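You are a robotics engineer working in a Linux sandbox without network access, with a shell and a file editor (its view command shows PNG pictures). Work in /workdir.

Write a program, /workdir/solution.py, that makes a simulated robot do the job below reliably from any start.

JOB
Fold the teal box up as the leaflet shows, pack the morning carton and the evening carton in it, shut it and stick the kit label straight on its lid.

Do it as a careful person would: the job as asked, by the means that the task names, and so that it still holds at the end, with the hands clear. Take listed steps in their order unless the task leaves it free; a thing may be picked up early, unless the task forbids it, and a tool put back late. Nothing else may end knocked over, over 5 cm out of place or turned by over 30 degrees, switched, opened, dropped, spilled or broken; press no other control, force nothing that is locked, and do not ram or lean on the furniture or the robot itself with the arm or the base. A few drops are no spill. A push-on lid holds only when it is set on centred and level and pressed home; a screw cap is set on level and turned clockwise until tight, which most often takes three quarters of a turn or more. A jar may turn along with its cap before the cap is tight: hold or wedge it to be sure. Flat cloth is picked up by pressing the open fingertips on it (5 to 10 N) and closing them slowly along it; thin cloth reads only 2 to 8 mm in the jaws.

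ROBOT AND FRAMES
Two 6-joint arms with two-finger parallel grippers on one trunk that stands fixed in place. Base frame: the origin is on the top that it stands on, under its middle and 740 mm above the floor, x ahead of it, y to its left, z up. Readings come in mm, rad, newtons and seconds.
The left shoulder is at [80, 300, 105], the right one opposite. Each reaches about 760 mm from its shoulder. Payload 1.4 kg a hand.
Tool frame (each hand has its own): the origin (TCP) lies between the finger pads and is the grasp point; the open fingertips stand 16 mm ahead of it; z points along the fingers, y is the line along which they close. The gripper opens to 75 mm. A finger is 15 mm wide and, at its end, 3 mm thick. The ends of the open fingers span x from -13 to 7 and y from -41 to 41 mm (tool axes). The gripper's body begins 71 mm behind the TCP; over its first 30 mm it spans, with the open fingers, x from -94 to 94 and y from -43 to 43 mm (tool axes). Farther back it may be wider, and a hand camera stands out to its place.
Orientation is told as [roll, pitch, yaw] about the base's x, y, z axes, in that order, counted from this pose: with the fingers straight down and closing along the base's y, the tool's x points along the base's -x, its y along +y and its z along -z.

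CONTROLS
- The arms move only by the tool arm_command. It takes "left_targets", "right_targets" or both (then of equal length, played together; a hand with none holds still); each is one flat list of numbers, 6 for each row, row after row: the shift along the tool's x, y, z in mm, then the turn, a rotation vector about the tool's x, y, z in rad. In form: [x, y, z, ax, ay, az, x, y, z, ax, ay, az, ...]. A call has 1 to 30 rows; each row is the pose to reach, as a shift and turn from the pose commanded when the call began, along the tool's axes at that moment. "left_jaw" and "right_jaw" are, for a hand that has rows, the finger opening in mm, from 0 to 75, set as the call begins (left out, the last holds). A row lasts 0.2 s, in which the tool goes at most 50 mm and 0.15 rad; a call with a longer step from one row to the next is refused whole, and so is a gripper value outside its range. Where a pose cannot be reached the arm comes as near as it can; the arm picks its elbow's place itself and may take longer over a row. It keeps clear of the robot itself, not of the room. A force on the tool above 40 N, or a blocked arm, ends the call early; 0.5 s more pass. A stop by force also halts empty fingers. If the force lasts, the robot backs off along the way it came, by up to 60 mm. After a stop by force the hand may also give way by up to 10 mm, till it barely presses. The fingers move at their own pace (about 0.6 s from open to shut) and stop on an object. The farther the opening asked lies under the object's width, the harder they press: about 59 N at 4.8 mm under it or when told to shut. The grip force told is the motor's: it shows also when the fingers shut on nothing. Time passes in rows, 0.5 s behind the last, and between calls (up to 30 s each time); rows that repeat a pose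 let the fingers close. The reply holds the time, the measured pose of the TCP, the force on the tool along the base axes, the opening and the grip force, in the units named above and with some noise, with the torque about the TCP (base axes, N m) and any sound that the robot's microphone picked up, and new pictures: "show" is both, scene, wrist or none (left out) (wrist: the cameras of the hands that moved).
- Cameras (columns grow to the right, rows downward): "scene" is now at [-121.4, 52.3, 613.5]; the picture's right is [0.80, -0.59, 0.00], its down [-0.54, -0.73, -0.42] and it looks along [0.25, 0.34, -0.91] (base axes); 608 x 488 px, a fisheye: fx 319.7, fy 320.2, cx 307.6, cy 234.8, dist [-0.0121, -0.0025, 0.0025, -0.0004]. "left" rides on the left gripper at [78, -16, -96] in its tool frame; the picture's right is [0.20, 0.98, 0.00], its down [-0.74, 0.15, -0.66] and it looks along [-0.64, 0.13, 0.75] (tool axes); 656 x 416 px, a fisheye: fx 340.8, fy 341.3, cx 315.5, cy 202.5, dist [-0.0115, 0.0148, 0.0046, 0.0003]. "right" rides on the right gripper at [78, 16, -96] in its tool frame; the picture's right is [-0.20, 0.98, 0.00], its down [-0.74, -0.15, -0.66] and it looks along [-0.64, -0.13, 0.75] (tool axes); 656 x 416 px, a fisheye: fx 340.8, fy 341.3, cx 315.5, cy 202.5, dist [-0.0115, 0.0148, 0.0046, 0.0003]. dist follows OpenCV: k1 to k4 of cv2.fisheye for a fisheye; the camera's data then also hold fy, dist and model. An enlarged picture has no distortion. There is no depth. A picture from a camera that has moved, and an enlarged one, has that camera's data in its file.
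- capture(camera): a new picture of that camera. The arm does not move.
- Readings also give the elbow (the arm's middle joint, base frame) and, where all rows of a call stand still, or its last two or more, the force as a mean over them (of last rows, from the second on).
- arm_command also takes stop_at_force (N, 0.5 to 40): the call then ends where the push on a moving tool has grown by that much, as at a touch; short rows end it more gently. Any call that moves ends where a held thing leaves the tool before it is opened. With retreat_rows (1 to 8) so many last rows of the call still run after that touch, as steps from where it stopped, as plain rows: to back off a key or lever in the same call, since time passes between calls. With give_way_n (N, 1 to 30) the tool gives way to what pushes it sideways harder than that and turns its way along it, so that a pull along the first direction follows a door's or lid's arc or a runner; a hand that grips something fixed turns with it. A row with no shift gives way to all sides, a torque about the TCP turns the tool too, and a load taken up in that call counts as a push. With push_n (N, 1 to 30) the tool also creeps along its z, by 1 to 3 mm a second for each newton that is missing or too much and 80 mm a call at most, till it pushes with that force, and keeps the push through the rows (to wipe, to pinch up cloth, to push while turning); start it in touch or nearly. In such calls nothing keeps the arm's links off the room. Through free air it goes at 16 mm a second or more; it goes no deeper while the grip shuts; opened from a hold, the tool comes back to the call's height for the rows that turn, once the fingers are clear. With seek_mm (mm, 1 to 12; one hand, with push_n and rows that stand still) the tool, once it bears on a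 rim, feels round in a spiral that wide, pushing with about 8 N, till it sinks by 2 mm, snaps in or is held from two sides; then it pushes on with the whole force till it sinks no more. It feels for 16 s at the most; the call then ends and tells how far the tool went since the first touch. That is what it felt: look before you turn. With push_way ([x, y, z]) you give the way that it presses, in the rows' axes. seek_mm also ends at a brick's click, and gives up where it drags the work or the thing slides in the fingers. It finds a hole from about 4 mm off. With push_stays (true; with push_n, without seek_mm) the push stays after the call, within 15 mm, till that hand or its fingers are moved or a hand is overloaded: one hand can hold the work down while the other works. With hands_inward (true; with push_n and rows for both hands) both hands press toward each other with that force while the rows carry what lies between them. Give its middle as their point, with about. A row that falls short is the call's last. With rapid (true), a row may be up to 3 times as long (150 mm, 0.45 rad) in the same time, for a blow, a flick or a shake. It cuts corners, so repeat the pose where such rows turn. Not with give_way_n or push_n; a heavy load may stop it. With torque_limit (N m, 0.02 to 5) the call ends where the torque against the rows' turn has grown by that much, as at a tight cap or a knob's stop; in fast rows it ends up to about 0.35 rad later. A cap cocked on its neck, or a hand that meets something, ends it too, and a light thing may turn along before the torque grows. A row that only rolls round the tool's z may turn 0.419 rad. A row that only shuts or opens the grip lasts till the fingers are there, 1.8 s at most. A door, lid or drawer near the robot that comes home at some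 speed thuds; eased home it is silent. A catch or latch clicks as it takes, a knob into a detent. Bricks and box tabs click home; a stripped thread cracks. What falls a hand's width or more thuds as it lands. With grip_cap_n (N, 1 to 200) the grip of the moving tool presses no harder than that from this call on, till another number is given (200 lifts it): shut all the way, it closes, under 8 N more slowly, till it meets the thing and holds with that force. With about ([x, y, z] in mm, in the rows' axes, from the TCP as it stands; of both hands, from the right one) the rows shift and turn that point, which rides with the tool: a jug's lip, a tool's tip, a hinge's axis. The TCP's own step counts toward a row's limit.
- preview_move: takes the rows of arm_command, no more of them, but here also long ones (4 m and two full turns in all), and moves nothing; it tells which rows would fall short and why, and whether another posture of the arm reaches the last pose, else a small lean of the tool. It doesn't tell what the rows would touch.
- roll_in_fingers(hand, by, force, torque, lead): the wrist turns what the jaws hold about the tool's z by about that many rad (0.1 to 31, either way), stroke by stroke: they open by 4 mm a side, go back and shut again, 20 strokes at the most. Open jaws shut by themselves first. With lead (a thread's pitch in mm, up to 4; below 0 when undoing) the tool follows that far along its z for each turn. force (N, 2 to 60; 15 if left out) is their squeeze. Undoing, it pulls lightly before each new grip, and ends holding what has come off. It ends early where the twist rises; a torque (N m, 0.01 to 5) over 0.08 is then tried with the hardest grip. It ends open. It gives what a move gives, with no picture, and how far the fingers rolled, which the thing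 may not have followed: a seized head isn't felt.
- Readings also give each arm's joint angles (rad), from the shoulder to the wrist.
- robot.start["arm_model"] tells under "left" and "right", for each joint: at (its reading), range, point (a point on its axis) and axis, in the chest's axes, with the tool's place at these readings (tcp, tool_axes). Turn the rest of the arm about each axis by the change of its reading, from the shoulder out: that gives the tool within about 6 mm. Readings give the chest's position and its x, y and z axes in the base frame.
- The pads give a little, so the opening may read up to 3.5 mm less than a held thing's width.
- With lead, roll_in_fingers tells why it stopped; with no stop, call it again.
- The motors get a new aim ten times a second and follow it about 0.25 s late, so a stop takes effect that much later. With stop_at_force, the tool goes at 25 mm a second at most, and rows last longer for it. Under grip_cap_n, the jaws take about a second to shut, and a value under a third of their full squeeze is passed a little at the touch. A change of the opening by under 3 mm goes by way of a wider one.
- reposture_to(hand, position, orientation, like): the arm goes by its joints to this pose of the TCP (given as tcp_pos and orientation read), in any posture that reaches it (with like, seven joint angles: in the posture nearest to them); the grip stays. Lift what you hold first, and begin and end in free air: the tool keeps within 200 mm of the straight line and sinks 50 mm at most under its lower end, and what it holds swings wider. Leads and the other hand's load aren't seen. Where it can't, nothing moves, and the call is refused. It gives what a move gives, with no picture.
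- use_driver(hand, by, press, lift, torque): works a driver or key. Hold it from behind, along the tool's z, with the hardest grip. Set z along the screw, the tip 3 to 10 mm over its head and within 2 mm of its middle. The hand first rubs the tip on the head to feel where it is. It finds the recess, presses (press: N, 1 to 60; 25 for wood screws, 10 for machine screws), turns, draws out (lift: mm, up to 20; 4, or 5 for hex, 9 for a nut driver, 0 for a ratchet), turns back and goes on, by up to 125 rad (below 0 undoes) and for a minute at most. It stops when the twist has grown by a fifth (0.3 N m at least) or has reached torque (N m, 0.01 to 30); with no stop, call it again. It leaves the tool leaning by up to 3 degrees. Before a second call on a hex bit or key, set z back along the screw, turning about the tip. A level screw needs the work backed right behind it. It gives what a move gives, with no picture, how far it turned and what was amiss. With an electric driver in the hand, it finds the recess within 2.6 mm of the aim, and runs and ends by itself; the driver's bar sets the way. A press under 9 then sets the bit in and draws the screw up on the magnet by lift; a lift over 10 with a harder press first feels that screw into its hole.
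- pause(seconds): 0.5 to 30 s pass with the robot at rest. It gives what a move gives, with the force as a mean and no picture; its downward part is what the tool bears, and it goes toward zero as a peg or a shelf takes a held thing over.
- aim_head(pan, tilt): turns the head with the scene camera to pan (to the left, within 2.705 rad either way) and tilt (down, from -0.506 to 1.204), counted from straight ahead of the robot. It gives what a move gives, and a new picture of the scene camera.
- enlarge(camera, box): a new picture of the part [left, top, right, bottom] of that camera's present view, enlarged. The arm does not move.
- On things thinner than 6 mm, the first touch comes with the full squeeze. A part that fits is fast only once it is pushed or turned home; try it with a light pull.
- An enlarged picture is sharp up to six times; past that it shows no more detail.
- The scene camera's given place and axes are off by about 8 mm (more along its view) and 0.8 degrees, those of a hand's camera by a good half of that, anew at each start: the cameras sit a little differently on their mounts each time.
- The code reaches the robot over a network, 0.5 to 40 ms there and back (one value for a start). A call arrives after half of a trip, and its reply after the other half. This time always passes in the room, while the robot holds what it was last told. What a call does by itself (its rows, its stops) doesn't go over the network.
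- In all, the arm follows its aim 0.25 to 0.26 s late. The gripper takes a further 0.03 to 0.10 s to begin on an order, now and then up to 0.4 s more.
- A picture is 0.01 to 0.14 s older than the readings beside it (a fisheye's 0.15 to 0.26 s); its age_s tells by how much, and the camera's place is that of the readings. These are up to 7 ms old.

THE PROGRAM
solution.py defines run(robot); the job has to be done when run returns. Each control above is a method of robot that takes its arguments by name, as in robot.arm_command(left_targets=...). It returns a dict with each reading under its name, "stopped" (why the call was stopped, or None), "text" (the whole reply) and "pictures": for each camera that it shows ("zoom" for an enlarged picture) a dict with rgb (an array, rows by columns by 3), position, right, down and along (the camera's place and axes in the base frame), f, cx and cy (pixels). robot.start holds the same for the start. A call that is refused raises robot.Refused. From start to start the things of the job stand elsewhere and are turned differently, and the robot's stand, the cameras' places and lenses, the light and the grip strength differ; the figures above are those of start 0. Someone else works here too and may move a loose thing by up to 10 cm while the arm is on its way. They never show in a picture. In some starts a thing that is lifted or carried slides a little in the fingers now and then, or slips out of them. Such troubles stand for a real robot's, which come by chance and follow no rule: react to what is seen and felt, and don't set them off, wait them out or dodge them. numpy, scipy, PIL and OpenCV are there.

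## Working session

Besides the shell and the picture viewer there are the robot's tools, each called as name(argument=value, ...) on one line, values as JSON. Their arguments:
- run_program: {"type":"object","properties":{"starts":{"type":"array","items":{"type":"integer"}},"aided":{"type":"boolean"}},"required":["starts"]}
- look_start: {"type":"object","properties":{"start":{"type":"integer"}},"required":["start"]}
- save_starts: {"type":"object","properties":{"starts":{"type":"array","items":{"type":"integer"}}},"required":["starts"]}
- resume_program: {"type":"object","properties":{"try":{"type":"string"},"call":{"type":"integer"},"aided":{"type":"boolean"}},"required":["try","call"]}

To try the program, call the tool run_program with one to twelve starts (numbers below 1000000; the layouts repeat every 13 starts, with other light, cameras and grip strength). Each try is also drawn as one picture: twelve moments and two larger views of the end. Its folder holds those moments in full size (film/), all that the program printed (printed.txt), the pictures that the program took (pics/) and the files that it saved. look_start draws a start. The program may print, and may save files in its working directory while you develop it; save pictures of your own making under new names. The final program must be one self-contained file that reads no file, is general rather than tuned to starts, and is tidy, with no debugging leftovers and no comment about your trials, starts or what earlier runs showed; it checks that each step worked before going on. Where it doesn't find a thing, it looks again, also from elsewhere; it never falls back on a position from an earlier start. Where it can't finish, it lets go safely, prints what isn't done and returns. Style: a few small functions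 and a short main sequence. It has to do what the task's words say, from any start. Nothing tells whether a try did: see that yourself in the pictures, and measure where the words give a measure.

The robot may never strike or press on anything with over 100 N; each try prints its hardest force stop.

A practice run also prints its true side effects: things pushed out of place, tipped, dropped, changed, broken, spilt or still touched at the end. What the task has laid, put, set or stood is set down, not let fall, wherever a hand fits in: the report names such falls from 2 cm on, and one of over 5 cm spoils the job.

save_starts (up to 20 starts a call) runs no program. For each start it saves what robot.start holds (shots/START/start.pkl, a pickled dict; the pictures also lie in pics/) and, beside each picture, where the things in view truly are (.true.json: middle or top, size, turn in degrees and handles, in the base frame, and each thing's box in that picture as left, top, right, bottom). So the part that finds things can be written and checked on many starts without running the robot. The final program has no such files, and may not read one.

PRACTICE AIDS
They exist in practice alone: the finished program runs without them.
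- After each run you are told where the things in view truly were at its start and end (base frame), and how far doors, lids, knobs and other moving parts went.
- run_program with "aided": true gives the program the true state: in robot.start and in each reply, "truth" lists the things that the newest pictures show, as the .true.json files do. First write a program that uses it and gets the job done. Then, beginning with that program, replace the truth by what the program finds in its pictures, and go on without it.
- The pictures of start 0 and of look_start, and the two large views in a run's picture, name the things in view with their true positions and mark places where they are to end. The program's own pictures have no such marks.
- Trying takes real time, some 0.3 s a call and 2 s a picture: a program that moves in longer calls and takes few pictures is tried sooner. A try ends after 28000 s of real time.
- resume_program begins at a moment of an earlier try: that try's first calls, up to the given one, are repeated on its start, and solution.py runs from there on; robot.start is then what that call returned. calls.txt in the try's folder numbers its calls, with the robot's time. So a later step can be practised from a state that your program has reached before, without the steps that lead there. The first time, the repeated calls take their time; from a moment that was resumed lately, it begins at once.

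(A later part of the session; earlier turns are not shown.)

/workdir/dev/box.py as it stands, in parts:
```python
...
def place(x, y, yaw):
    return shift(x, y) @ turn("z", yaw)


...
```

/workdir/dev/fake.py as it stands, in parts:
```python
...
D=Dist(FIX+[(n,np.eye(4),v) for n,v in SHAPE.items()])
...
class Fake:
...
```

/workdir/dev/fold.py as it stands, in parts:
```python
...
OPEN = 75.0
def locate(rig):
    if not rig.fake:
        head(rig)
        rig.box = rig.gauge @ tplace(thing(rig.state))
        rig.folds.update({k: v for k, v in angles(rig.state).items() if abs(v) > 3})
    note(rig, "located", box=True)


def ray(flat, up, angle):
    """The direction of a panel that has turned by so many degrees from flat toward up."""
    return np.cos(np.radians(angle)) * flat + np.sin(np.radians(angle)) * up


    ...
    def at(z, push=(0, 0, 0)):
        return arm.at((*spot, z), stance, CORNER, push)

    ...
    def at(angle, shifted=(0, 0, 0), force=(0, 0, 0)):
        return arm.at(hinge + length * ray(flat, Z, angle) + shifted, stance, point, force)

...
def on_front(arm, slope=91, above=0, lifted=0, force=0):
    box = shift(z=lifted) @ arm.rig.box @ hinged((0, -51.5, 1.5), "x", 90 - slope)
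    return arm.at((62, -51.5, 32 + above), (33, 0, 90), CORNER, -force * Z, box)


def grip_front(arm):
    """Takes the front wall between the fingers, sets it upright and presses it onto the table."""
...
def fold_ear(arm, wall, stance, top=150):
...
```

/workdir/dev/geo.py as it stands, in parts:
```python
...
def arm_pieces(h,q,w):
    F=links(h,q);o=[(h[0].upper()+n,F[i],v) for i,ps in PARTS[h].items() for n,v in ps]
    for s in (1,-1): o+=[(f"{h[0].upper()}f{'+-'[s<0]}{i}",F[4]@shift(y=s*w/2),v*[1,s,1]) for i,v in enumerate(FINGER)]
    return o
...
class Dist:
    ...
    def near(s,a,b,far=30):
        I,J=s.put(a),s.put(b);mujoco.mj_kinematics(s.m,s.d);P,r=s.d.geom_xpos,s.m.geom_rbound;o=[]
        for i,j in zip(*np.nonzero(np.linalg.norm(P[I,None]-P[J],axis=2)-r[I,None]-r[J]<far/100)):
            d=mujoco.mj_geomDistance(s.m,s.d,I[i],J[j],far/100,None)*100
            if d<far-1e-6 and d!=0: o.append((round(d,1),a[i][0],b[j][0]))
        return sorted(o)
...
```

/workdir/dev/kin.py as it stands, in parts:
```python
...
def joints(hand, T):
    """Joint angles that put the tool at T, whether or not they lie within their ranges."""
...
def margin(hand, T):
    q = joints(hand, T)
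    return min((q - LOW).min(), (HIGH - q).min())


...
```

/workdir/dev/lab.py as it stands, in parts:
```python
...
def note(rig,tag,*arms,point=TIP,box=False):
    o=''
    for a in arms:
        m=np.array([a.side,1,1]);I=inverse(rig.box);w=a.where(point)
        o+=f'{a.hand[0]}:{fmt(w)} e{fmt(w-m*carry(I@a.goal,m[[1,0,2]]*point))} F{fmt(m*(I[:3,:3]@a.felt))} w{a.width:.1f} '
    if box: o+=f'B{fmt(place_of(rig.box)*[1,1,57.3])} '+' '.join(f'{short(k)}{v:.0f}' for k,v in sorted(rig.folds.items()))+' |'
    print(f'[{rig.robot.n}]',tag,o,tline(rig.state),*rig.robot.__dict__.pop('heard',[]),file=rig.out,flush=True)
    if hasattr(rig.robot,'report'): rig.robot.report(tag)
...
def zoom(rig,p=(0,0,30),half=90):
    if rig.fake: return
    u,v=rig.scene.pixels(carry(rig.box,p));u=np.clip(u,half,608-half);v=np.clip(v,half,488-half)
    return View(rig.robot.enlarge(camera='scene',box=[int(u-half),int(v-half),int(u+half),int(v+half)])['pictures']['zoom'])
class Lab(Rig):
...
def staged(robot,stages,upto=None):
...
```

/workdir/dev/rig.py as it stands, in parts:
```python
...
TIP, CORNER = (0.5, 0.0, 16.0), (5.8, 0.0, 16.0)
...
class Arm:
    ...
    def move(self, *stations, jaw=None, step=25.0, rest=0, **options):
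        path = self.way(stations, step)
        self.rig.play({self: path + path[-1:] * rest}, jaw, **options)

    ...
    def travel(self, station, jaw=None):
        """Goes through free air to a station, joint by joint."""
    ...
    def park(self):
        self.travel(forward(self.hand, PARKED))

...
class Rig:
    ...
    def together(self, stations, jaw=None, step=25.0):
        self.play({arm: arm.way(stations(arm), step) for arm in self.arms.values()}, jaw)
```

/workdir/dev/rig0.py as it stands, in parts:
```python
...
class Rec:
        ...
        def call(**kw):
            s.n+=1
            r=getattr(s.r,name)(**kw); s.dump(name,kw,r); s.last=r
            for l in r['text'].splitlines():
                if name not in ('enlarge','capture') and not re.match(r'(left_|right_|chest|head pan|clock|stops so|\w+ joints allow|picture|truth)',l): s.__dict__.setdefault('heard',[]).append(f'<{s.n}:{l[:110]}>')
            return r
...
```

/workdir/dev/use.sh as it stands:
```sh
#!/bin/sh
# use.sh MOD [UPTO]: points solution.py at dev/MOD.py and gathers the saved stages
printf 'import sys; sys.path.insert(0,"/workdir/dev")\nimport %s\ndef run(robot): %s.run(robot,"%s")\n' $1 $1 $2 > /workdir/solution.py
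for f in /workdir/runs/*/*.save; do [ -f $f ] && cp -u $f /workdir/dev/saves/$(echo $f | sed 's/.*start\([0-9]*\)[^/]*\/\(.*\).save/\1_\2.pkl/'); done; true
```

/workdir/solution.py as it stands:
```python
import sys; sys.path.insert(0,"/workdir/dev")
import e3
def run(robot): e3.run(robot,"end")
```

```bash
cd /workdir; cat runs/032*/out.txt
```

```text
=== call 185 t=385.4 next: crease
[186] (90, 30) r:(70.2 -9.9 100.6) e(1.6 0.1 -1.8) F(-1.1 -0.2 0.1) w0.1  box[250,3,2]-89/0 F90 rBE90 rFE90 rI11 rO90 rT14
[187] (88, 70) r:(69.6 -7.6 79.8) e(5.7 2.4 4.3) F(-2.4 0.5 -4.9) w0.1  box[250,3,2]-89/0 F90 rBE91 rFE90 rI12 rO90 rT37
[188] (75, 90) r:(69.9 -6.3 79.3) e(-9.6 3.7 10.1) F(-0.8 1.1 -5.7) w0.1  box[250,3,2]-89/0 F90 rBE91 rFE90 rI11 rO90 rT40
[189] (60, 103) r:(87.1 -6.6 69.7) e(-8.8 3.4 6.2) F(-0.0 0.3 -3.6) w0.1  box[250,3,2]-89/0 F90 rBE88 rFE90 rO88 rT21
[190] (45, 113) r:(99.9 -6.6 68.3) e(-9.3 3.4 12.3) F(-1.9 2.2 -8.1) w0.1  box[250,3,2]-89/0 F90 rBE83 rFE90 rO77 rT21
[191] held r:(100.3 -6.4 68.0) e(-8.9 3.6 12.0) F(-2.0 2.1 -8.0) w0.1  box[251,3,2]-89/0 F90 rBE83 rFE90 rO76 rT21
[193] let go r:(144.5 -10.8 83.9) e(-0.7 -0.8 0.8) F(0.0 0.3 -0.6) w0.1  box[251,3,2]-89/0 F90 rBE83 rFE90 rI2 rO52 rT19
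[195] located B(253.0 -0.0 -89.6) B76 F90 rBE83 rFE90 rO48 rT18 | box[251,3,2]-89/0 F90 rBE83 rFE90 rO48 rT18
[198] swept 71 [-1.8 -2.1  1.1] r:(111.6 102.5 111.7) e(1.6 2.2 -1.4) F(-0.7 -0.3 -1.2) w0.1  box[251,2,2]-89/0 F90 rBE83 rT18
[199] swept 79 [-2.2 -0.8  1.5] r:(110.0 79.7 117.1) e(1.8 0.9 -2.2) F(-0.8 -0.2 -1.0) w0.1  box[251,2,2]-89/0 F90 rBE83 rT18
[200] swept 88 [-1.2  0.5  1.1] r:(109.2 59.5 120.9) e(1.4 -0.6 -1.0) F(-0.4 -0.3 -0.3) w0.1  box[251,2,2]-89/0 B89 F90 rBE85 rT18 rW2
[201] swept 96 [-0.9 -1.5  0.4] r:(109.5 45.2 120.6) e(0.8 1.6 -0.7) F(-0.3 -0.5 -0.0) w0.1  box[251,2,2]-89/0 F90 lid4 rBE88 rT18 rW5
[202] held r:(109.5 45.2 120.5) e(0.8 1.6 -0.8) F(-0.2 -0.5 -0.0) w0.1  box[251,2,2]-89/0 F90 lid4 rBE88 rT18 rW6
[204] released  box[251,2,2]-89/0 B79 F90
=== call 204 t=420.7 next: roll
[206] touch r:(82.8 -10.5 86.8) e(0.6 -0.5 -2.6) F(0.4 -0.6 1.6) w0.1  box[251,2,2]-89/0 F90 rBE83 rFE90 rO47 rT18
[207] 175 r:(73.4 -11.2 62.2) e(1.8 -1.2 -5.2) F(0.3 -0.8 1.9) w60.4  box[251,2,2]-89/0 B79 F91 rBE83 rFE90 rO47 rT18
[208] 250 r:(101.7 -15.1 19.9) e(7.8 -5.1 -2.3) F(0.5 1.1 -1.8) w60.4  box[251,2,2]-89/0 F91 rBE83 rFE90 rO18 rT17
[209] 42 r:(99.8 -14.0 17.3) e(11.5 -4.0 -3.4) F(-0.3 0.4 -0.3) w42.5  box[251,2,2]-89/0 F91 rBE83 rFE90 rO19 rT17
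[210] 24 r:(82.7 -7.6 12.1) e(2.7 0.4 1.1) F(-0.8 0.7 -3.0) w23.4  box[251,2,2]-89/0 B79 F91 rBE83 rFE90 rO33 rT17
[211] 12 r:(84.2 -8.3 10.6) e(-0.6 -0.3 0.6) F(-0.4 0.9 -2.6) w13.6  box[251,2,2]-89/0 B79 F91 rBE83 rFE90 rO34 rT17
[212] light r:(85.8 -8.7 10.5) e(1.0 -0.7 0.5) F(-0.5 0.9 -2.9) w2.6  box[251,2,2]-89/0 B79 F91 rBE83 rFE91 rO34 rT17
[213] 16 r:(84.7 -8.4 10.5) e(-0.1 -0.4 0.5) F(-0.2 0.6 -2.0) w15.7  box[251,2,2]-89/0 B78 F91 rBE83 rFE90 rO34 rT17
[214] 30 r:(80.0 -7.3 12.0) e(-4.8 0.7 2.0) F(0.4 0.4 -1.6) w29.8  box[251,2,2]-89/0 B78 F91 rBE83 rFE90 rO33 rT17
=== call 214 t=436.9 next: end
```

```bash
cd /workdir; for r in 025 028 029; do grep -E "risen|opened|rolling|closing|pinched|waited|hard|down " runs/${r}_start10/out.txt | cut -c1-170; echo; done; cat runs/026_start10/out.txt | cut -c1-150 | head -30
```

```text
[186] down r:(188.6 -16.2 36.5) e(2.6 1.8 -0.5) F(-1.6 -0.1 0.0) w0.1 l:(59.4 -64.0 30.7) e(1.9 -0.0 -1.7) F(-0.4 1.8 -4.4) w2.3  box[249,4,2]-88/0 F68 rBE63 rFE72 rI9 rO
[191] risen r:(75.3 -15.1 103.9) e(-2.0 2.9 -1.0) F(-0.9 -0.4 0.3) w0.1  box[249,4,2]-88/0 F91 rBE90 rFE90 rI7 rO90 rT9
[193] opened r:(48.4 -9.4 90.0) e(-6.7 -1.4 2.9) F(0.1 0.4 -1.4) w69.9  box[249,4,2]-88/0 F91 rBE90 rFE90 rI13 rO90 rT45
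[194] rolling 200 r:(45.9 -10.0 49.8) e(0.2 -2.0 -1.2) F(1.0 0.1 -1.3) w69.9  box[249,4,2]-88/0 B62 F91 rBE87 rFE89 rI46 rO86 rT72
[195] rolling 235 r:(52.8 -9.0 32.4) e(-5.1 -1.0 2.3) F(2.2 0.5 -1.8) w70.0  box[249,4,2]-88/0 B62 F91 rBE88 rFE89 rI78 rO88 rT67
[196] rolling 262 r:(59.1 -9.6 27.8) e(-15.4 -1.6 6.7) F(4.1 0.9 -1.4) w70.5  box[249,4,2]-88/0 F91 rBE88 rFE89 rI93 rO88 rT63
[199] closing r:(78.6 -8.2 23.7) e(-8.4 -0.2 2.6) F(2.9 0.5 -1.4) w25.4  box[251,0,2]-88/0 B62 F91 rBE89 rFE89 rI103 rO89 rT58
[200] pinched r:(82.9 -7.2 23.1) e(-1.9 0.8 3.1) F(-0.2 0.3 -1.9) w12.7 l:(54.0 -48.6 34.7) e(-3.5 2.3 -0.2) F(0.9 -0.5 -5.8) w2.3  box[251,0,2]-88/0 B62 F91 rBE90 rFE90 
[201] opened r:(76.5 -5.9 23.4) e(-8.3 2.1 3.4) F(0.7 0.3 -1.3) w39.7  box[251,0,2]-88/0 B62 F91 rBE88 rFE89 rI99 rO88 rT52

[184] down r:(190.1 -16.1 35.3) e(4.1 1.9 -1.8) F(-3.7 -0.2 -1.5) w0.1 l:(62.1 -62.3 34.4) e(4.5 -0.5 1.1) F(-3.1 3.2 -9.1) w2.5  box[250,4,2]-89/0 F72 rBE83 rFE90 rI11 r
[189] risen r:(74.4 -15.8 103.7) e(-2.9 2.2 -1.2) F(-0.6 -0.7 1.3) w0.1  box[250,3,2]-89/0 F91 rBE90 rFE90 rI8 rO90 rT10
[191] opened r:(47.6 -9.0 91.1) e(-7.5 -1.0 4.1) F(-0.2 0.7 -2.5) w70.1  box[250,3,2]-89/0 F91 rBE92 rFE90 rI12 rO90 rT45
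[192] rolling 200 r:(45.6 -9.7 50.3) e(-0.1 -1.7 -0.7) F(1.2 -0.3 -0.5) w70.1  box[250,3,2]-89/0 F91 rBE90 rFE90 rI50 rO88 rT70
[193] rolling 235 r:(51.9 -8.3 34.3) e(-6.1 -0.3 4.2) F(2.1 0.7 -3.0) w70.1  box[250,3,2]-89/0 B66 F91 rBE88 rFE90 rI79 rO88 rT65
[194] rolling 262 r:(58.0 -9.2 29.5) e(-16.4 -1.2 8.5) F(3.7 1.4 -3.3) w70.1  box[250,3,2]-89/0 F91 rBE89 rFE90 rI93 rO88 rT62
[197] closing r:(77.8 -6.2 24.9) e(-9.2 1.8 3.8) F(3.0 -0.0 -0.2) w25.6  box[252,-3,2]-89/0 B66 F90 rBE89 rFE90 rI103 rO89 rT56
[198] pinched r:(82.3 -5.7 24.4) e(-2.5 2.3 4.4) F(-0.2 0.4 -2.0) w15.0 l:(53.8 -47.5 37.6) e(-3.8 3.4 2.7) F(-0.0 -0.4 -7.2) w2.5  box[252,-3,2]-89/0 B66 F90 rBE90 rFE90
[199] waited r:(82.5 -5.8 24.3) e(-2.3 2.2 4.3) F(-0.3 0.4 -2.2) w14.2  box[252,-3,2]-89/0 B66 F90 rBE90 rFE90 rI116 rO90 rT55
[200] hard r:(85.7 -5.6 24.1) e(0.9 2.4 4.1) F(-0.7 0.5 -2.9) w8.5  box[252,-3,2]-89/0 B66 F90 rBE90 rFE90 rI123 rO90 rT56
[201] down r:(84.8 -4.5 25.0) e(0.0 3.5 5.0) F(-0.7 0.9 -15.1) w8.4  box[252,-3,2]-89/0 B66 F90 rBE90 rFE90 rI123 rO90 rT56
[203] opened r:(79.2 -3.2 26.3) e(-5.6 4.8 6.3) F(-0.2 0.5 -3.2) w40.5  box[252,-3,2]-89/0 B66 F90 rBE89 rFE90 rI108 rO89 rT42

[194] down r:(190.6 -14.9 34.1) e(4.7 3.1 -2.9) F(-4.0 -0.3 -1.8) w0.1 l:(62.4 -62.6 34.2) e(4.8 -0.8 1.0) F(-2.8 3.0 -8.5) w2.4  box[251,7,2]-87/0 F72 rBE83 rFE90 rI10 r
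[199] risen r:(76.2 -15.1 103.8) e(-1.2 2.9 -1.2) F(-0.5 -1.1 1.9) w0.1  box[253,6,2]-87/0 F90 rBE90 rFE90 rI7 rO90 rT8
[201] opened r:(45.5 -9.5 93.3) e(-9.6 -1.5 6.3) F(0.2 0.8 -2.9) w70.2  box[253,6,2]-87/0 F90 rBE93 rFE90 rI13 rO90 rT44
[202] rolling 200 r:(43.4 -9.4 51.0) e(-2.3 -1.4 -0.0) F(1.0 0.3 -1.3) w70.1  box[253,6,2]-87/0 B71 F91 rBE92 rFE90 rI52 rO88 rT65
[203] rolling 235 r:(51.1 -8.2 36.2) e(-6.9 -0.2 6.1) F(1.7 1.5 -4.6) w70.2  box[253,6,2]-87/0 F91 rBE89 rFE90 rI83 rO88 rT58
[204] rolling 262 r:(55.9 -8.8 32.3) e(-18.6 -0.8 11.2) F(3.5 2.1 -4.9) w70.4  box[253,6,2]-87/0 F91 rBE89 rFE90 rI97 rO89 rT54
[207] closing r:(77.3 -4.0 25.7) e(-9.7 4.0 4.7) F(2.7 0.1 -1.4) w25.3  box[255,0,2]-87/0 B70 F90 rBE89 rFE90 rI109 rO89 rT48
[208] pinched r:(80.5 -4.6 25.6) e(-4.3 3.4 5.6) F(-0.2 0.5 -2.1) w19.7 l:(53.3 -47.5 37.3) e(-4.2 3.4 2.5) F(0.4 -0.4 -6.4) w2.4  box[255,0,2]-87/0 B70 F90 rBE89 rFE90 r
[209] waited r:(81.8 -4.4 25.5) e(-3.0 3.6 5.5) F(-0.3 0.4 -2.0) w17.7  box[255,0,2]-87/0 B69 F90 rBE89 rFE90 rI117 rO90 rT49
[210] hard r:(86.4 -4.2 24.9) e(1.6 3.8 4.9) F(-1.0 0.5 -3.4) w7.7  box[255,0,2]-87/0 B69 F90 rBE90 rFE90 rI124 rO90 rT55
[211] down r:(85.5 -3.2 25.9) e(0.7 4.8 5.9) F(-0.9 0.8 -15.0) w7.6  box[255,0,2]-87/0 B68 F90 rBE90 rFE90 rI124 rO90 rT55
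[213] opened r:(78.3 -1.8 27.8) e(-6.5 6.2 7.8) F(-0.5 0.9 -4.3) w40.4  box[255,0,2]-87/0 B68 F90 rBE89 rFE90 rI108 rO89 rT40

=== call 181 t=339.3 next: side1
[184] at 145 r:(63.5 -28.1 33.6) e(1.8 -2.7 -0.4) F(-1.0 -0.8 -0.8) w0.1  box[252,2,2]-88/0 B64 F90 rBE63 rFE153
[185] released  box[251,2,2]-88/0 B64 F90 rBE63 rFE78
[186] at 145 r:(61.8 -29.3 33.1) e(0.1 -3.9 -0.9) F(-0.6 -0.6 -0.5) w0.1  box[251,2,2]-88/0 B64 F90 rBE63 rFE155
[187] released  box[251,2,2]-88/0 B64 F90 rBE63 rFE82
[188] at 145 r:(60.7 -28.9 33.5) e(-1.0 -3.5 -0.5) F(-0.3 -0.6 0.9) w0.1  box[251,2,2]-88/0 B64 F90 rBE63 rFE155
[189] released  box[251,2,2]-88/0 B64 F90 rBE63 rFE84
[190] at 145 r:(61.2 -28.3 33.6) e(-0.5 -2.9 -0.4) F(-0.5 -0.7 0.3) w0.1  box[251,2,2]-88/0 B64 F91 rBE63 rFE154
[191] held 5 r:(60.9 -28.3 33.8) e(-0.8 -2.8 -0.2) F(-0.5 -0.7 0.2) w0.1  box[251,2,2]-88/0 B64 F91 rBE63 rFE154
[192] released  box[251,2,2]-88/0 F91 rBE63 rFE91
[193] at 145 r:(60.9 -28.9 34.0) e(-0.9 -3.5 0.0) F(-0.5 -0.6 -0.5) w0.1  box[251,2,2]-88/0 B64 F91 rBE63 rFE154
[194] held 25 r:(59.4 -29.2 34.4) e(-2.4 -3.8 0.4) F(-0.3 -0.5 -0.1) w0.1  box[251,2,2]-88/0 B64 F91 rBE63 rFE155
[195] released  box[251,2,2]-88/0 B64 F91 rBE63 rFE93
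[196] at 160 r:(55.8 -37.8 33.2) e(0.1 -5.4 -0.8) F(-0.3 -0.8 -0.3) w0.1  box[251,2,2]-88/0 B64 F91 rBE63 rFE170
[197] released  box[251,2,2]-88/0 F91 rBE63 rFE95
[198] at 180 r:(55.7 -39.8 35.0) e(4.7 3.7 1.0) F(-1.4 -2.7 -2.8) w0.1  box[250,2,2]-89/0 B64 F90 rBE63 rFE172
[199] released  box[250,2,2]-89/0 F90 rBE63 rFE98
[200] at 185 r:(48.5 -42.6 37.2) e(-2.0 3.9 3.2) F(-0.2 -3.8 -2.2) w0.1  box[248,0,2]-90/0 B64 F90 rBE63 rFE172
[201] released  box[248,0,2]-90/0 F91 rBE63 rFE100
[202] at 185 r:(47.8 -43.9 35.8) e(-2.7 2.6 1.8) F(0.3 -3.6 -1.4) w0.1  box[247,0,2]-91/0 B64 F91 rBE63 rFE172
[203] held 10 r:(47.7 -44.2 35.7) e(-2.7 2.3 1.7) F(0.4 -3.6 -1.2) w0.1  box[247,0,2]-91/0 B64 F90 rBE63 rFE172
[204] released  box[247,0,2]-90/0 F91 rBE63 rFE103
[205] later  box[247,0,2]-90/0 F91 rBE63 rFE103
```

```bash
cd /workdir
cat > dev/e4.py <<'E'
from fold import *
from lab import *
def release_front(arm):
    arm.move(on_front(arm));arm.move(on_front(arm,80), jaw=60, rest=2);arm.move(on_front(arm,80, above=50));arm.rig.folds['front']=64
def ears2(rig):
    worker, holder = rig.arms["left"], rig.arms["right"]
    release_front(worker);worker.park();grip_front(holder);locate(rig);rig.folds['back']=65
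    fold_ear(worker, "front", lambda a: (21, 0, 90))
    fold_ear(worker, "back", lambda a: (42, 30, np.interp(a, [70, 130], [0, 80])), 158)
def rising(arm,angle, force=0, shifted=(0, 0, 0)):
    where = (88.2, -18, 1.5) + 104 * ray(X, Z, angle) + shifted
    return arm.at(where, (np.interp(angle, [20, 90], [42, 10]), angle / 3.5, (angle - 96) / 4), TIP, force * ray(X, Z, angle + 90))
def raise_side(rig):
    arm,holder=rig.arms['left'],rig.arms['right']
    arm.travel(rising(arm,10, shifted=32 * X + 50 * Z), jaw=1)
    holder.move(on_front(holder), on_front(holder, 72), on_front(holder, 72, lifted=55), step=12)
    arm.move(rising(arm,10, shifted=32 * X), rising(arm,10), step=14)
    rig.together(lambda a: [rising(arm,20, 0.7)] if a is arm else [on_front(holder, 72), on_front(holder, 72, force=5)], step=9)
    note(rig,'down',arm,holder)
    arm.move(*[rising(arm,angle, 0.9) for angle in range(30,95,10)])
    holder.move(on_front(holder, force=8),rest=15);note(rig,'up',arm)
    arm.move(*[rising(arm,angle) for angle in range(80,35,-10)],rising(arm,40,shifted=30*X+30*Z));note(rig,'raised')
    rig.folds['left outer']=48
    locate(rig);rig.folds['back']=60
def straddle(rig):
    arm,holder=rig.arms['left'],rig.arms['right']
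    def behind(angle,force=0,shifted=(0,0,0)):
        return arm.at((110,55.5,1.5)+120*ray(Y,Z,angle)+shifted,(38,8,90),CORNER,force*ray(Y,Z,angle+90))
    x=85+28*np.cos(np.radians(rig.folds[holder.hand+' back ear']))
    def on_ear(y,z,push=(0,0,0)): return holder.at((x,y,z),(10,8,90),(0.5,-38.5,16),push)
    back=rig.folds['back']-8
    arm.travel(behind(back,shifted=35*Z+15*Y),jaw=1)
    arm.move(behind(back),*[behind(a,0.4) for a in np.linspace(back+5,92,8)],step=12);note(rig,'nudged',arm);rig.folds['back']=90
    holder.move(on_front(holder));holder.move(on_front(holder,85),jaw=OPEN,rest=2)
    holder.move(on_ear(-10,50),on_ear(10,55,0.5*Y),on_ear(23,60,Y),step=10,rest=1);note(rig,'over',holder,point=(0.5,-38.5,16))
    zoom(rig,(80,0,40),50)
    holder.move(on_ear(23,56,Y),on_ear(23,53,Y),on_ear(23,53,(0,3,-9)),rest=1);note(rig,'pressed',holder,point=(0.5,-38.5,16))
    arm.move(behind(88),behind(80),behind(80,shifted=35*X+20*Z));note(rig,'left',holder,point=(0.5,-38.5,16))
    zoom(rig,(80,0,40),50)
def roll(rig):
    arm,holder=rig.arms['left'],rig.arms['right']
    def rolling(angle, force=0, jaw=0):
        where = (88, -8, 60.6) + 46 * ray(X, Z, angle) - 4 * ray(X, Z, angle + 90)
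        return arm.at(where, (12, 28, 0), (0.5, jaw / 2, 16), force * ray(X, Z, angle + 90)-0.3*X)
    def closing(depth,lean,jaw,force=1.5):
        return arm.at((89.7+depth*np.tan(np.radians(max(0,-lean-2))),-8,60.6-depth),(lean,28,0),(0.5,-jaw/2,16),-force*X)
    arm.travel(rising(arm,40,shifted=30*X+30*Z))
    arm.move(*[rising(arm,angle, 0.7) for angle in range(40,95,10)]);note(rig,'risen',arm)
    arm.move(*[rolling(a,1.4) for a in range(95,150,6)]);note(rig,'150',arm)
    arm.move(rolling(155,1.4,20),rolling(160,1.4,45),*[rolling(a,1.4,60) for a in range(165,190,4)],jaw=60);note(rig,'189',arm,point=(.5,30,16))
    rig.folds.update({'left outer':90,'left top':90})
    arm.move(closing(13,12,46),jaw=46,rest=2);note(rig,'46',arm,point=(.5,-23,16))
    rig.call('pause',seconds=5);note(rig,'held',arm,holder)
    rig.folds['left inner']=90
    arm.move(closing(22,4,46),closing(32,-5,46,1),step=6);note(rig,'32',arm,point=(.5,-23,16))
    for depth,jaw in ((40,36),(46,26),(48,17)):
        arm.move(closing(depth,-5,jaw,0.5),jaw=jaw);note(rig,f'{jaw}',arm,point=(.5,-jaw/2,16))
    arm.move(closing(48,-5,12,0),jaw=0,rest=5,grip_cap_n=15);note(rig,'shut',arm)
    arm.move(closing(48,-5,12,0),jaw=30,rest=2);note(rig,'opened',arm)
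def run(robot,upto=None): staged(robot,[('side1',ears2),('raise',raise_side),('straddle',straddle),('roll',roll),('end',0)],upto)
E
cd dev; BOX=1 GRIP=left DRAW=pressed,46 FOLDS="{'back':79,'front':66,'right front ear':88,'right back ear':88}" TF=e4:ears2,raise_side,straddle,roll python3 fake.py tf 10; cd ..; sh dev/use.sh e4 end
```

```text
10 [8] gripped: Lf-/front -0.3
10 [16] gripped: Lf-/front -1.9, Rf+/front -0.3, Lf+/front 0
10 [21] ear 150: Lf-/left front ear 1.8
10 [23] released: Lf-/left front ear 1.5
10 [26] ear 43: Lf+/left back ear 0.2
10 [28] ear 158: Lf+/left back ear -3.9, Lf-/left back ear -2.8
10 [34] down: Lpla/feeder -38, Lf+4/feeder -24, Lf+3/feeder -20, Lf+2/feeder -12, Lmot/feeder -6.7, Rf-/front -4.7, Llum/feeder -4.2
10 [36] up: Rf-/front -4.7, Rf+/front -1.9, Lpla/feeder 3.9
10 [39] nudged: Lf-/left wing -1.8
10 [42] over: Rf+/front -1.9, Rf-/front 0
10 [47] 150: ARMS Lm5/Rm5 -1.6
10 [48] 189: ARMS Lm5/Rm5 0.1
10 [49] 46: ARMS Lm5/Rm5 -1.1
10 [51] 32: GUARD Lm5/Rm5 -42, ARMS Lm5/Rm5 -33, Lf+/left outer -0.5
10 [52] 36: GUARD Lm5/Rm5 -32, ARMS Lm5/Rm5 -26, Lf+/left outer -0.7, Lf+/left top 0.7
10 [53] 26: GUARD Lm5/Rm5 -26, ARMS Lm5/Rm5 -19, Lf+/left outer -0.6, Lf+/left top 0.8
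10 [54] 17: GUARD Lm5/Rm5 -22, ARMS Lm5/Rm5 -16, Lf+/left outer -0.6, Lf+/left top 0.9
10 [55] shut: GUARD Lm5/Rm5 -18, ARMS Lm5/Rm5 -15, Lf+/left outer -6.6, Lf+/left top -5.1, Lf+/left front ear -3.9, Lf-/left inner -3.9, Lf+/left inner 0.2
10 [56] opened: GUARD Lm5/Rm5 -18, ARMS Lm5/Rm5 -15
10 calls 56 time 138 box [253.    0.   -1.6]
```

View /workdir/pics/m.png

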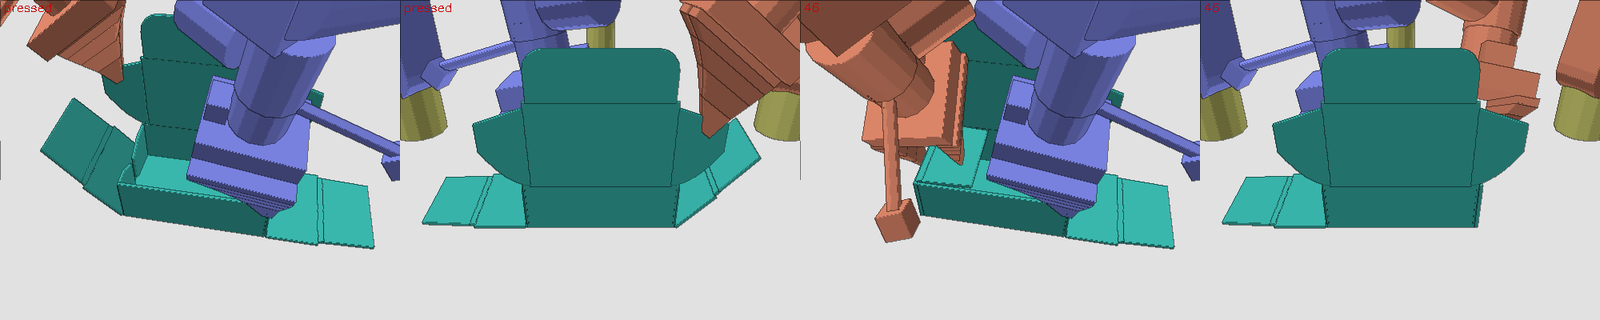

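```bash
cd /workdir/dev; cat > t4.py <<'E'
from fake import *
from fold import *
from lab import *
import itertools
os.makedirs('/tmp/fake_start10',exist_ok=True);os.chdir('/tmp/fake_start10')
rig=Lab(Fake(10));W,H=rig.arms['right'],rig.arms['left']
def g(a,b): 
    n=D.near(arm_pieces('right',joints('right',a),30),arm_pieces('left',joints('left',b),75),60);return f'{n[0][0]:4.0f}' if n else '  60'
for B in ((253,0,-90),(253,100,-90),(253,160,-90),(253,-100,-90),(200,0,-90),(253,0,-75),(253,0,-105)):
    rig.box=place(B[0],B[1],np.radians(B[2]));print(B)
    for hs in ((10,8,90),(18,8,90),(10,8,70),(10,8,-90)):
        h=H.at((85,23,53),hs,(0.5,-38.5*np.sign(hs[2]),16))[0]
        print('  ',hs,f'{margin("left",h):5.2f}',' |'.join(''.join(g(W.at((91,-8,25),(l,f,0),(0.5,-20,16))[0],h) for l in (-5,0)) for f in (28,35,42)))
E
python3 t4.py
```

```text
(253, 0, -90)
   (10, 8, 90)  0.68  -30 -20 | -13  -6 |  -1   7
   (18, 8, 90)  0.80   -6   8 |  -5  14 |   3  17
   (10, 8, 70)  0.66  -22 -14 |  -3   4 |  -1   5
   (10, 8, -90) -0.27  -12   5 | -11   3 |   9  29
(253, 100, -90)
   (10, 8, 90)  0.62  -13  -1 |  -9   2 |  -0   5
   (18, 8, 90)  0.66   -7  11 |  -6  10 |  -2  11
   (10, 8, 70)  0.63  -10   1 |  -1   8 |  -1   5
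   (10, 8, -90)  0.20  -18  -3 |  -8   2 |  14  19
(253, 160, -90)
   (10, 8, 90)  0.55   -9   1 | -10  -0 |   2   6
   (18, 8, 90)  0.55   -8   9 |  -6   9 |  -3   8
   (10, 8, 70)  0.57   -9   0 |  -1   8 |  -1   5
   (10, 8, -90)  0.51  -20  -6 |  -5   2 |  17  21
(253, -100, -90)
   (10, 8, 90)  0.63  -38 -26 | -25 -14 |  -4   1
   (18, 8, 90)  0.75  -17  -5 |   0  11 |   6  25
   (10, 8, 70)  0.59  -32 -22 | -13  -6 |  -1   5
   (10, 8, -90) -0.53    4  21 |  -0  17 |   5  18
(200, 0, -90)
   (10, 8, 90)  0.67  -30 -31 | -12 -11 |   3   7
   (18, 8, 90)  0.73  -12  -6 |  -6   9 |  -6   5
   (10, 8, 70)  0.66  -21 -20 |  -1   1 |  -1   5
   (10, 8, -90) -0.48  -20  -5 |  -4   3 |  22  23
(253, 0, -75)
   (10, 8, 90)  0.66  -34 -22 | -35 -26 | -17  -8
   (18, 8, 90)  0.80  -17  -0 | -12  -4 |   7  16
   (10, 8, 70)  0.65  -40 -34 | -24 -16 |  -3   1
   (10, 8, -90) -0.73   21  26 |   7  23 |   9  25
(253, 0, -105)
   (10, 8, 90)  0.68  -13  -4 |  -8  -3 |   1   7
   (18, 8, 90)  0.75  -10   6 |  -7   4 |  -6   2
   (10, 8, 70)  0.66   -9   1 |  -1   8 |  -1   5
   (10, 8, -90)  0.12  -18  -9 |   7  19 |  32  34
```

```bash
cd /workdir/dev; cat > t4.py <<'E'
from fake import *
from fold import *
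from lab import *
import itertools
os.makedirs('/tmp/fake_start10',exist_ok=True);os.chdir('/tmp/fake_start10')
rig=Lab(Fake(10));W,H=rig.arms['right'],rig.arms['left']
def g(a,b): 
    n=D.near(arm_pieces('right',joints('right',a),30),arm_pieces('left',joints('left',b),75),60);return f'{n[0][0]:3.0f}' if n else ' 60'
for name,hs,pt,w in (('slant-90/30',(30,5,-90),(-20,38.5,0),(85,23,53)),('slant-90/42',(42,5,-90),(-20,38.5,0),(85,23,53)),('slant-72/35',(35,0,-72),(-20,38.5,0),(85,23,53)),('paddle',(62,21,0),(-12,0,-11),(85,0,55))):
  print(name)
  for x in (250,):
    for y in (-160,-80,0,80,160,220):
      o=''
      for yaw in (-125,-110,-100,-90,-75):
        rig.box=place(x,y,np.radians(yaw));h=H.at(w,hs,pt)[0];a=W.at((91,-8,25),(-5,28,0),(0.5,-20,16))[0]
        o+=f' | {margin("left",h):5.2f} {margin("right",a):5.2f} {g(a,h)}'
      print(f'{x} {y:4d}',o)
E
python3 t4.py
```

```text
slant-90/30
250 -160  |  0.21  0.49  -4 | -0.14  0.53  -1 | -0.38  0.50   3 | -0.62  0.47  24 | -0.99  0.47  47
250  -80  |  0.39  0.37  15 |  0.04  0.59  -2 | -0.21  0.70  -1 | -0.47  0.66  -2 | -0.88  0.62  27
250    0  |  0.63  0.23  26 |  0.30  0.51  19 |  0.05  0.64  -1 | -0.22  0.76  -2 | -0.68  0.86  10
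250   80  |  0.51  0.15  29 |  0.65  0.38   8 |  0.46  0.51  -2 |  0.21  0.64   0 | -0.27  0.73   0
250  160  |  0.37 -0.09  32 |  0.47  0.16  12 |  0.52  0.31  -3 |  0.52  0.46  -0 |  0.37  0.65  -4
250  220  |  0.27 -0.39  22 |  0.36 -0.36  16 |  0.40  0.02  -1 |  0.44  0.23  -1 |  0.45  0.46  -3
slant-90/42
250 -160  |  0.22  0.49  50 | -0.16  0.53  26 | -0.41  0.50  31 | -0.65  0.47  50 | -0.99  0.47  60
250  -80  |  0.45  0.37  28 |  0.05  0.59  29 | -0.22  0.70  26 | -0.49  0.66  28 | -0.89  0.62  53
250    0  |  0.63  0.23  36 |  0.38  0.51  27 |  0.10  0.64  29 | -0.20  0.76  26 | -0.68  0.86  37
250   80  |  0.42  0.15  42 |  0.63  0.38  26 |  0.55  0.51  29 |  0.34  0.64  27 | -0.17  0.73  29
250  160  |  0.24 -0.09  45 |  0.38  0.16  27 |  0.46  0.31  28 |  0.52  0.46  29 |  0.32  0.65  27
250  220  |  0.13 -0.39  24 |  0.24 -0.36  32 |  0.31  0.02  27 |  0.37  0.23  29 |  0.42  0.46  26
slant-72/35
250 -160  |  0.62  0.49  20 |  0.27  0.53  38 |  0.02  0.50  27 | -0.23  0.47  49 | -0.60  0.47  60
250  -80  |  0.60  0.37  15 |  0.48  0.59  19 |  0.22  0.70  15 | -0.05  0.66  22 | -0.47  0.62  52
250    0  |  0.50  0.23  16 |  0.74  0.51  19 |  0.53  0.64  18 |  0.26  0.76  16 | -0.21  0.86  35
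250   80  |  0.37  0.15  20 |  0.54  0.38  17 |  0.65  0.51  20 |  0.52  0.64  15 |  0.31  0.73  24
250  160  |  0.25 -0.09  24 |  0.36  0.16  16 |  0.43  0.31  20 |  0.49  0.46  17 |  0.43  0.65  19
250  220  |  0.16 -0.39  22 |  0.25 -0.36  20 |  0.32  0.02  40 |  0.37  0.23  18 |  0.42  0.46  18
paddle
250 -160  |  0.64  0.49  60 |  0.76  0.53  60 |  0.61  0.50  60 |  0.51  0.47  60 |  0.45  0.47  60
250  -80  |  0.53  0.37  60 |  0.57  0.59  60 |  0.40  0.70  60 |  0.27  0.66  60 |  0.17  0.62  60
250    0  |  0.44  0.23  60 |  0.50  0.51  60 |  0.30  0.64  60 |  0.13  0.76  60 | -0.03  0.86  60
250   80  |  0.43  0.15  60 |  0.42  0.38  60 |  0.38  0.51  60 |  0.17  0.64  60 | -0.05  0.73  60
250  160  |  0.18 -0.09  46 |  0.44  0.16  60 |  0.44  0.31  60 |  0.42  0.46  60 |  0.19  0.65  60
250  220  | -0.02 -0.39  24 |  0.16 -0.36  37 |  0.28  0.02  58 |  0.40  0.23  60 |  0.46  0.46  60
```

```bash
cd /workdir
python3 - <<'E'
s=open('dev/e4.py').read()
a=s.index("def straddle");b=s.index("def roll(")
s=s[:a]+'''BLADE=(-9.4,-6.5,-11.3)
def paddle(rig):
    arm,holder=rig.arms['left'],rig.arms['right']
    def on_ears(angle,push=(0,0,0),above=0): return holder.at((86,35,1.5+above)+58.8*ray(Y,Z,angle),(62,24,0),BLADE,push)
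    def before(angle,force=0,above=0): return arm.at((55,-53,1.5+above)+45*ray(-Y,Z,angle),(15,28,0),(-5,0,16),force*Y)
    release_front(holder)
    start=rig.folds['back']+27
    holder.travel(on_ears(start,above=30),jaw=1)
    holder.move(on_ears(start,above=6),on_ears(start),on_ears(start,-4*Z),step=6);note(rig,'landed',holder,point=BLADE);zoom(rig,(-80,0,40),50)
    holder.move(*[on_ears(a,(0,0.02*(a-90),-5)) for a in np.linspace(start,120,8)],rest=1);note(rig,'dragged',holder,point=BLADE);rig.folds['back']=90
    arm.travel(before(50,above=50),jaw=1)
    arm.move(before(50),*[before(a,max(0,a-60)/25) for a in range(55,96,5)],rest=1);note(rig,'pushed',arm,point=(-5,0,16));rig.folds['front']=90
    holder.move(on_ears(123,(0,-.5,-5)),on_ears(126.5,(0,-1,-6)),on_ears(126.5,(0,0,-11)),rest=1);note(rig,'pressed',holder,point=BLADE)
    arm.move(before(85),before(70),before(70,above=50));note(rig,'left',holder,point=BLADE)
    zoom(rig,(-80,0,40),50)
'''+s[b:]
a=s.index("def raise_side")
s=s[:a]+s[a:].replace("rig.arms['left'],rig.arms['right']","rig.arms['right'],rig.arms['left']").replace("'left ","'right ").replace("('straddle',straddle)","('paddle',paddle)").replace("    arm.travel(rising(arm,10, shifted=32 * X + 50 * Z), jaw=1)","    holder.park();release_front(arm);arm.park();grip_front(holder);locate(rig)\n    arm.travel(rising(arm,10, shifted=32 * X + 50 * Z), jaw=1)").replace("rig.folds['back']=60","rig.folds['back']=65")
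open('dev/e4.py','w').write(s)
E
cd dev; BOX=1 GRIP=left DRAW=pressed,46 FOLDS="{'back':79,'front':66,'right front ear':88,'right back ear':88}" TF=e4:ears2,raise_side,paddle,roll python3 fake.py tf 10; cd ..; sh dev/use.sh e4 end
```

```text
10 [8] gripped: Lf-/front -0.3
10 [16] gripped: Lf-/front -1.9, Rf+/front -0.3, Lf+/front 0
10 [21] ear 150: Lf-/left front ear 1.8
10 [23] released: Lf-/left front ear 1.5
10 [26] ear 43: Lf+/left back ear 0.2
10 [28] ear 158: Lf+/left back ear -3.9, Lf-/left back ear -2.8
10 [39] gripped: Rf+/front -1.9, Lf-/front -0.3, Rf-/front 0
10 [43] down: Lf+/front -4.7, Lf-/front -1.9
10 [45] up: Lf+/front -4.7, Lf-/front -1.9
10 [51] landed: Lf-/front -1.9, Lf+/front 0
10 [52] dragged: Lf+/left back ear 0.4
10 [55] pressed: Lf+/left front ear -3.1, Lf-/left wing 1.5
10 [63] 32: Rf-/right outer -0.5, Rf-/right top 0.8
10 [64] 36: Rf-/right outer -0.7, Rf-/right top 0.7
10 [65] 26: Rf-/right outer -0.6, Rf-/right top 0.8
10 [66] 17: Rf-/right outer -0.6, Rf-/right top 0.9
10 [67] shut: Rf-/right outer -6.6, Rf-/right top -5.1, Rf+/right inner -3.9, Rf-/right front ear -3.9, Rf-/right inner 0.2, Rf+/right top 0.3, Rf+/right front ear 0.6
10 calls 68 time 162 box [253.    0.   -1.6]
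```

```bash
cd /workdir; sed -i 's/(62,24,0)/(62,30,0)/' dev/e4.py
```

```text
(no output)
```

resume_program(try="028_start10", call=179, aided=true)

```text
start 10: the program ran to its end; ended at 522 s after 65 calls; force stops 0; side effects: tk box right side is still touched; tk box left front ear is still touched; tk box left back ear is still touched; picture: runs/033_start10/film.png
truly, at the start (base frame, mm): teal box middle [262.0, -20.0, 2.0], turned 93.0 degrees; morning carton middle [205.0, -449.0, 9.0], turned 78.0 degrees; teal box inside top [258.0, -20.0, 3.0], turned 93.0 degrees; evening carton middle [261.0, -321.0, 9.0], turned 141.0 degrees; kit label middle [266.0, 375.0, 75.0], turned 127.0 degrees; label feeder middle [234.0, 351.0, 38.0], turned 127.0 degrees; teal box left inner wall middle [273.0, -202.0, 2.0], turned to -0.0 degrees (shut 90.0, open 0.0); teal box left wall top middle [271.0, -170.0, 2.0], turned to -0.0 degrees (shut 90.0, open 0.0); teal box left front ear middle [348.0, -122.0, 2.0], turned to -0.0 degrees (shut 90.0, open 0.0); teal box right inner wall middle [251.0, 163.0, 2.0], turned to -0.0 degrees (shut 90.0, open 0.0); teal box left outer wall middle [269.0, -138.0, 2.0], turned to -0.0 degrees (shut 90.0, open 0.0); teal box right front ear middle [335.0, 92.0, 2.0], turned to -0.0 degrees (shut 90.0, open 0.0); teal box right wall top middle [253.0, 131.0, 2.0], turned to -0.0 degrees (shut 90.0, open 0.0); teal box right outer wall middle [255.0, 98.0, 2.0], turned to -0.0 degrees (shut 90.0, open 0.0); teal box left back ear middle [189.0, -132.0, 2.0], turned to 0.0 degrees (shut 90.0, open 0.0); teal box front wall middle [342.0, -15.0, 2.0], turned to 0.0 degrees (shut 90.0, open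 0.0)
truly, at the end (base frame, mm): teal box middle [283.0, 1.0, 2.0], turned -83.0 degrees; morning carton middle [205.0, -449.0, 9.0], turned 78.0 degrees; teal box inside top [287.0, 1.0, 3.0], turned -83.0 degrees; evening carton middle [261.0, -321.0, 9.0], turned 141.0 degrees; kit label middle [266.0, 375.0, 75.0], turned 127.0 degrees; teal box right front ear middle [244.0, -89.0, 37.0], turned to 89.9 degrees (shut 90.0, open 0.0); teal box left front ear middle [223.0, 81.0, 37.0], turned to 86.7 degrees (shut 90.0, open 0.0); teal box left back ear middle [301.0, 92.0, 30.0], turned to 81.4 degrees (shut 90.0, open 0.0); teal box right outer wall middle [296.0, -110.0, 20.0], turned to 38.3 degrees (shut 90.0, open 0.0); teal box left outer wall middle [269.0, 118.0, 2.0], turned to 0.9 degrees (shut 90.0, open 0.0); teal box right wall top middle [299.0, -135.0, 40.0], turned to 1.1 degrees (shut 90.0, open 0.0); teal box right back ear middle [322.0, -82.0, 30.0], turned to 84.5 degrees (shut 90.0, open 0.0); teal box left wall top middle [265.0, 151.0, 3.0], turned to 0.4 degrees (shut 90.0, open 0.0); teal box front wall middle [215.0, -7.0, 25.0], turned to 54.5 degrees (shut 90.0, open 0.0); teal box left lid wing middle [323.0, 105.0, 111.0], turned to 0.1 degrees (shut 90.0, open 0.0); teal box right inner wall middle [302.0, -160.0, 61.0], turned to 1.2 degrees (shut 90.0, open 0.0)
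truly, parts that move: teal box left inner wall turns from 90 (shut) to 0 (open) degrees: -0 at the start, -0 to 0.1 on the way, 0.1 at the end; teal box left wall top turns from 90 (shut) to 0 (open) degrees: -0 at the start, -0 to 0.4 on the way, 0.4 at the end; teal box left front ear turns from 90 (shut) to 0 (open) degrees: -0 at the start, -0 to 150.5 on the way, 86.7 at the end; teal box right inner wall turns from 90 (shut) to 0 (open) degrees: -0 at the start, -0 to 12.4 on the way, 1.2 at the end; teal box left outer wall turns from 90 (shut) to 0 (open) degrees: -0 at the start, -0 to 1.2 on the way, 0.9 at the end; teal box right front ear turns from 90 (shut) to 0 (open) degrees: -0 at the start, -0 to 107.6 on the way, 89.9 at the end; teal box right wall top turns from 90 (shut) to 0 (open) degrees: -0 at the start, -0 to 13.1 on the way, 1.1 at the end; teal box right outer wall turns from 90 (shut) to 0 (open) degrees: -0 at the start, -0 to 86.8 on the way, 38.3 at the end
```

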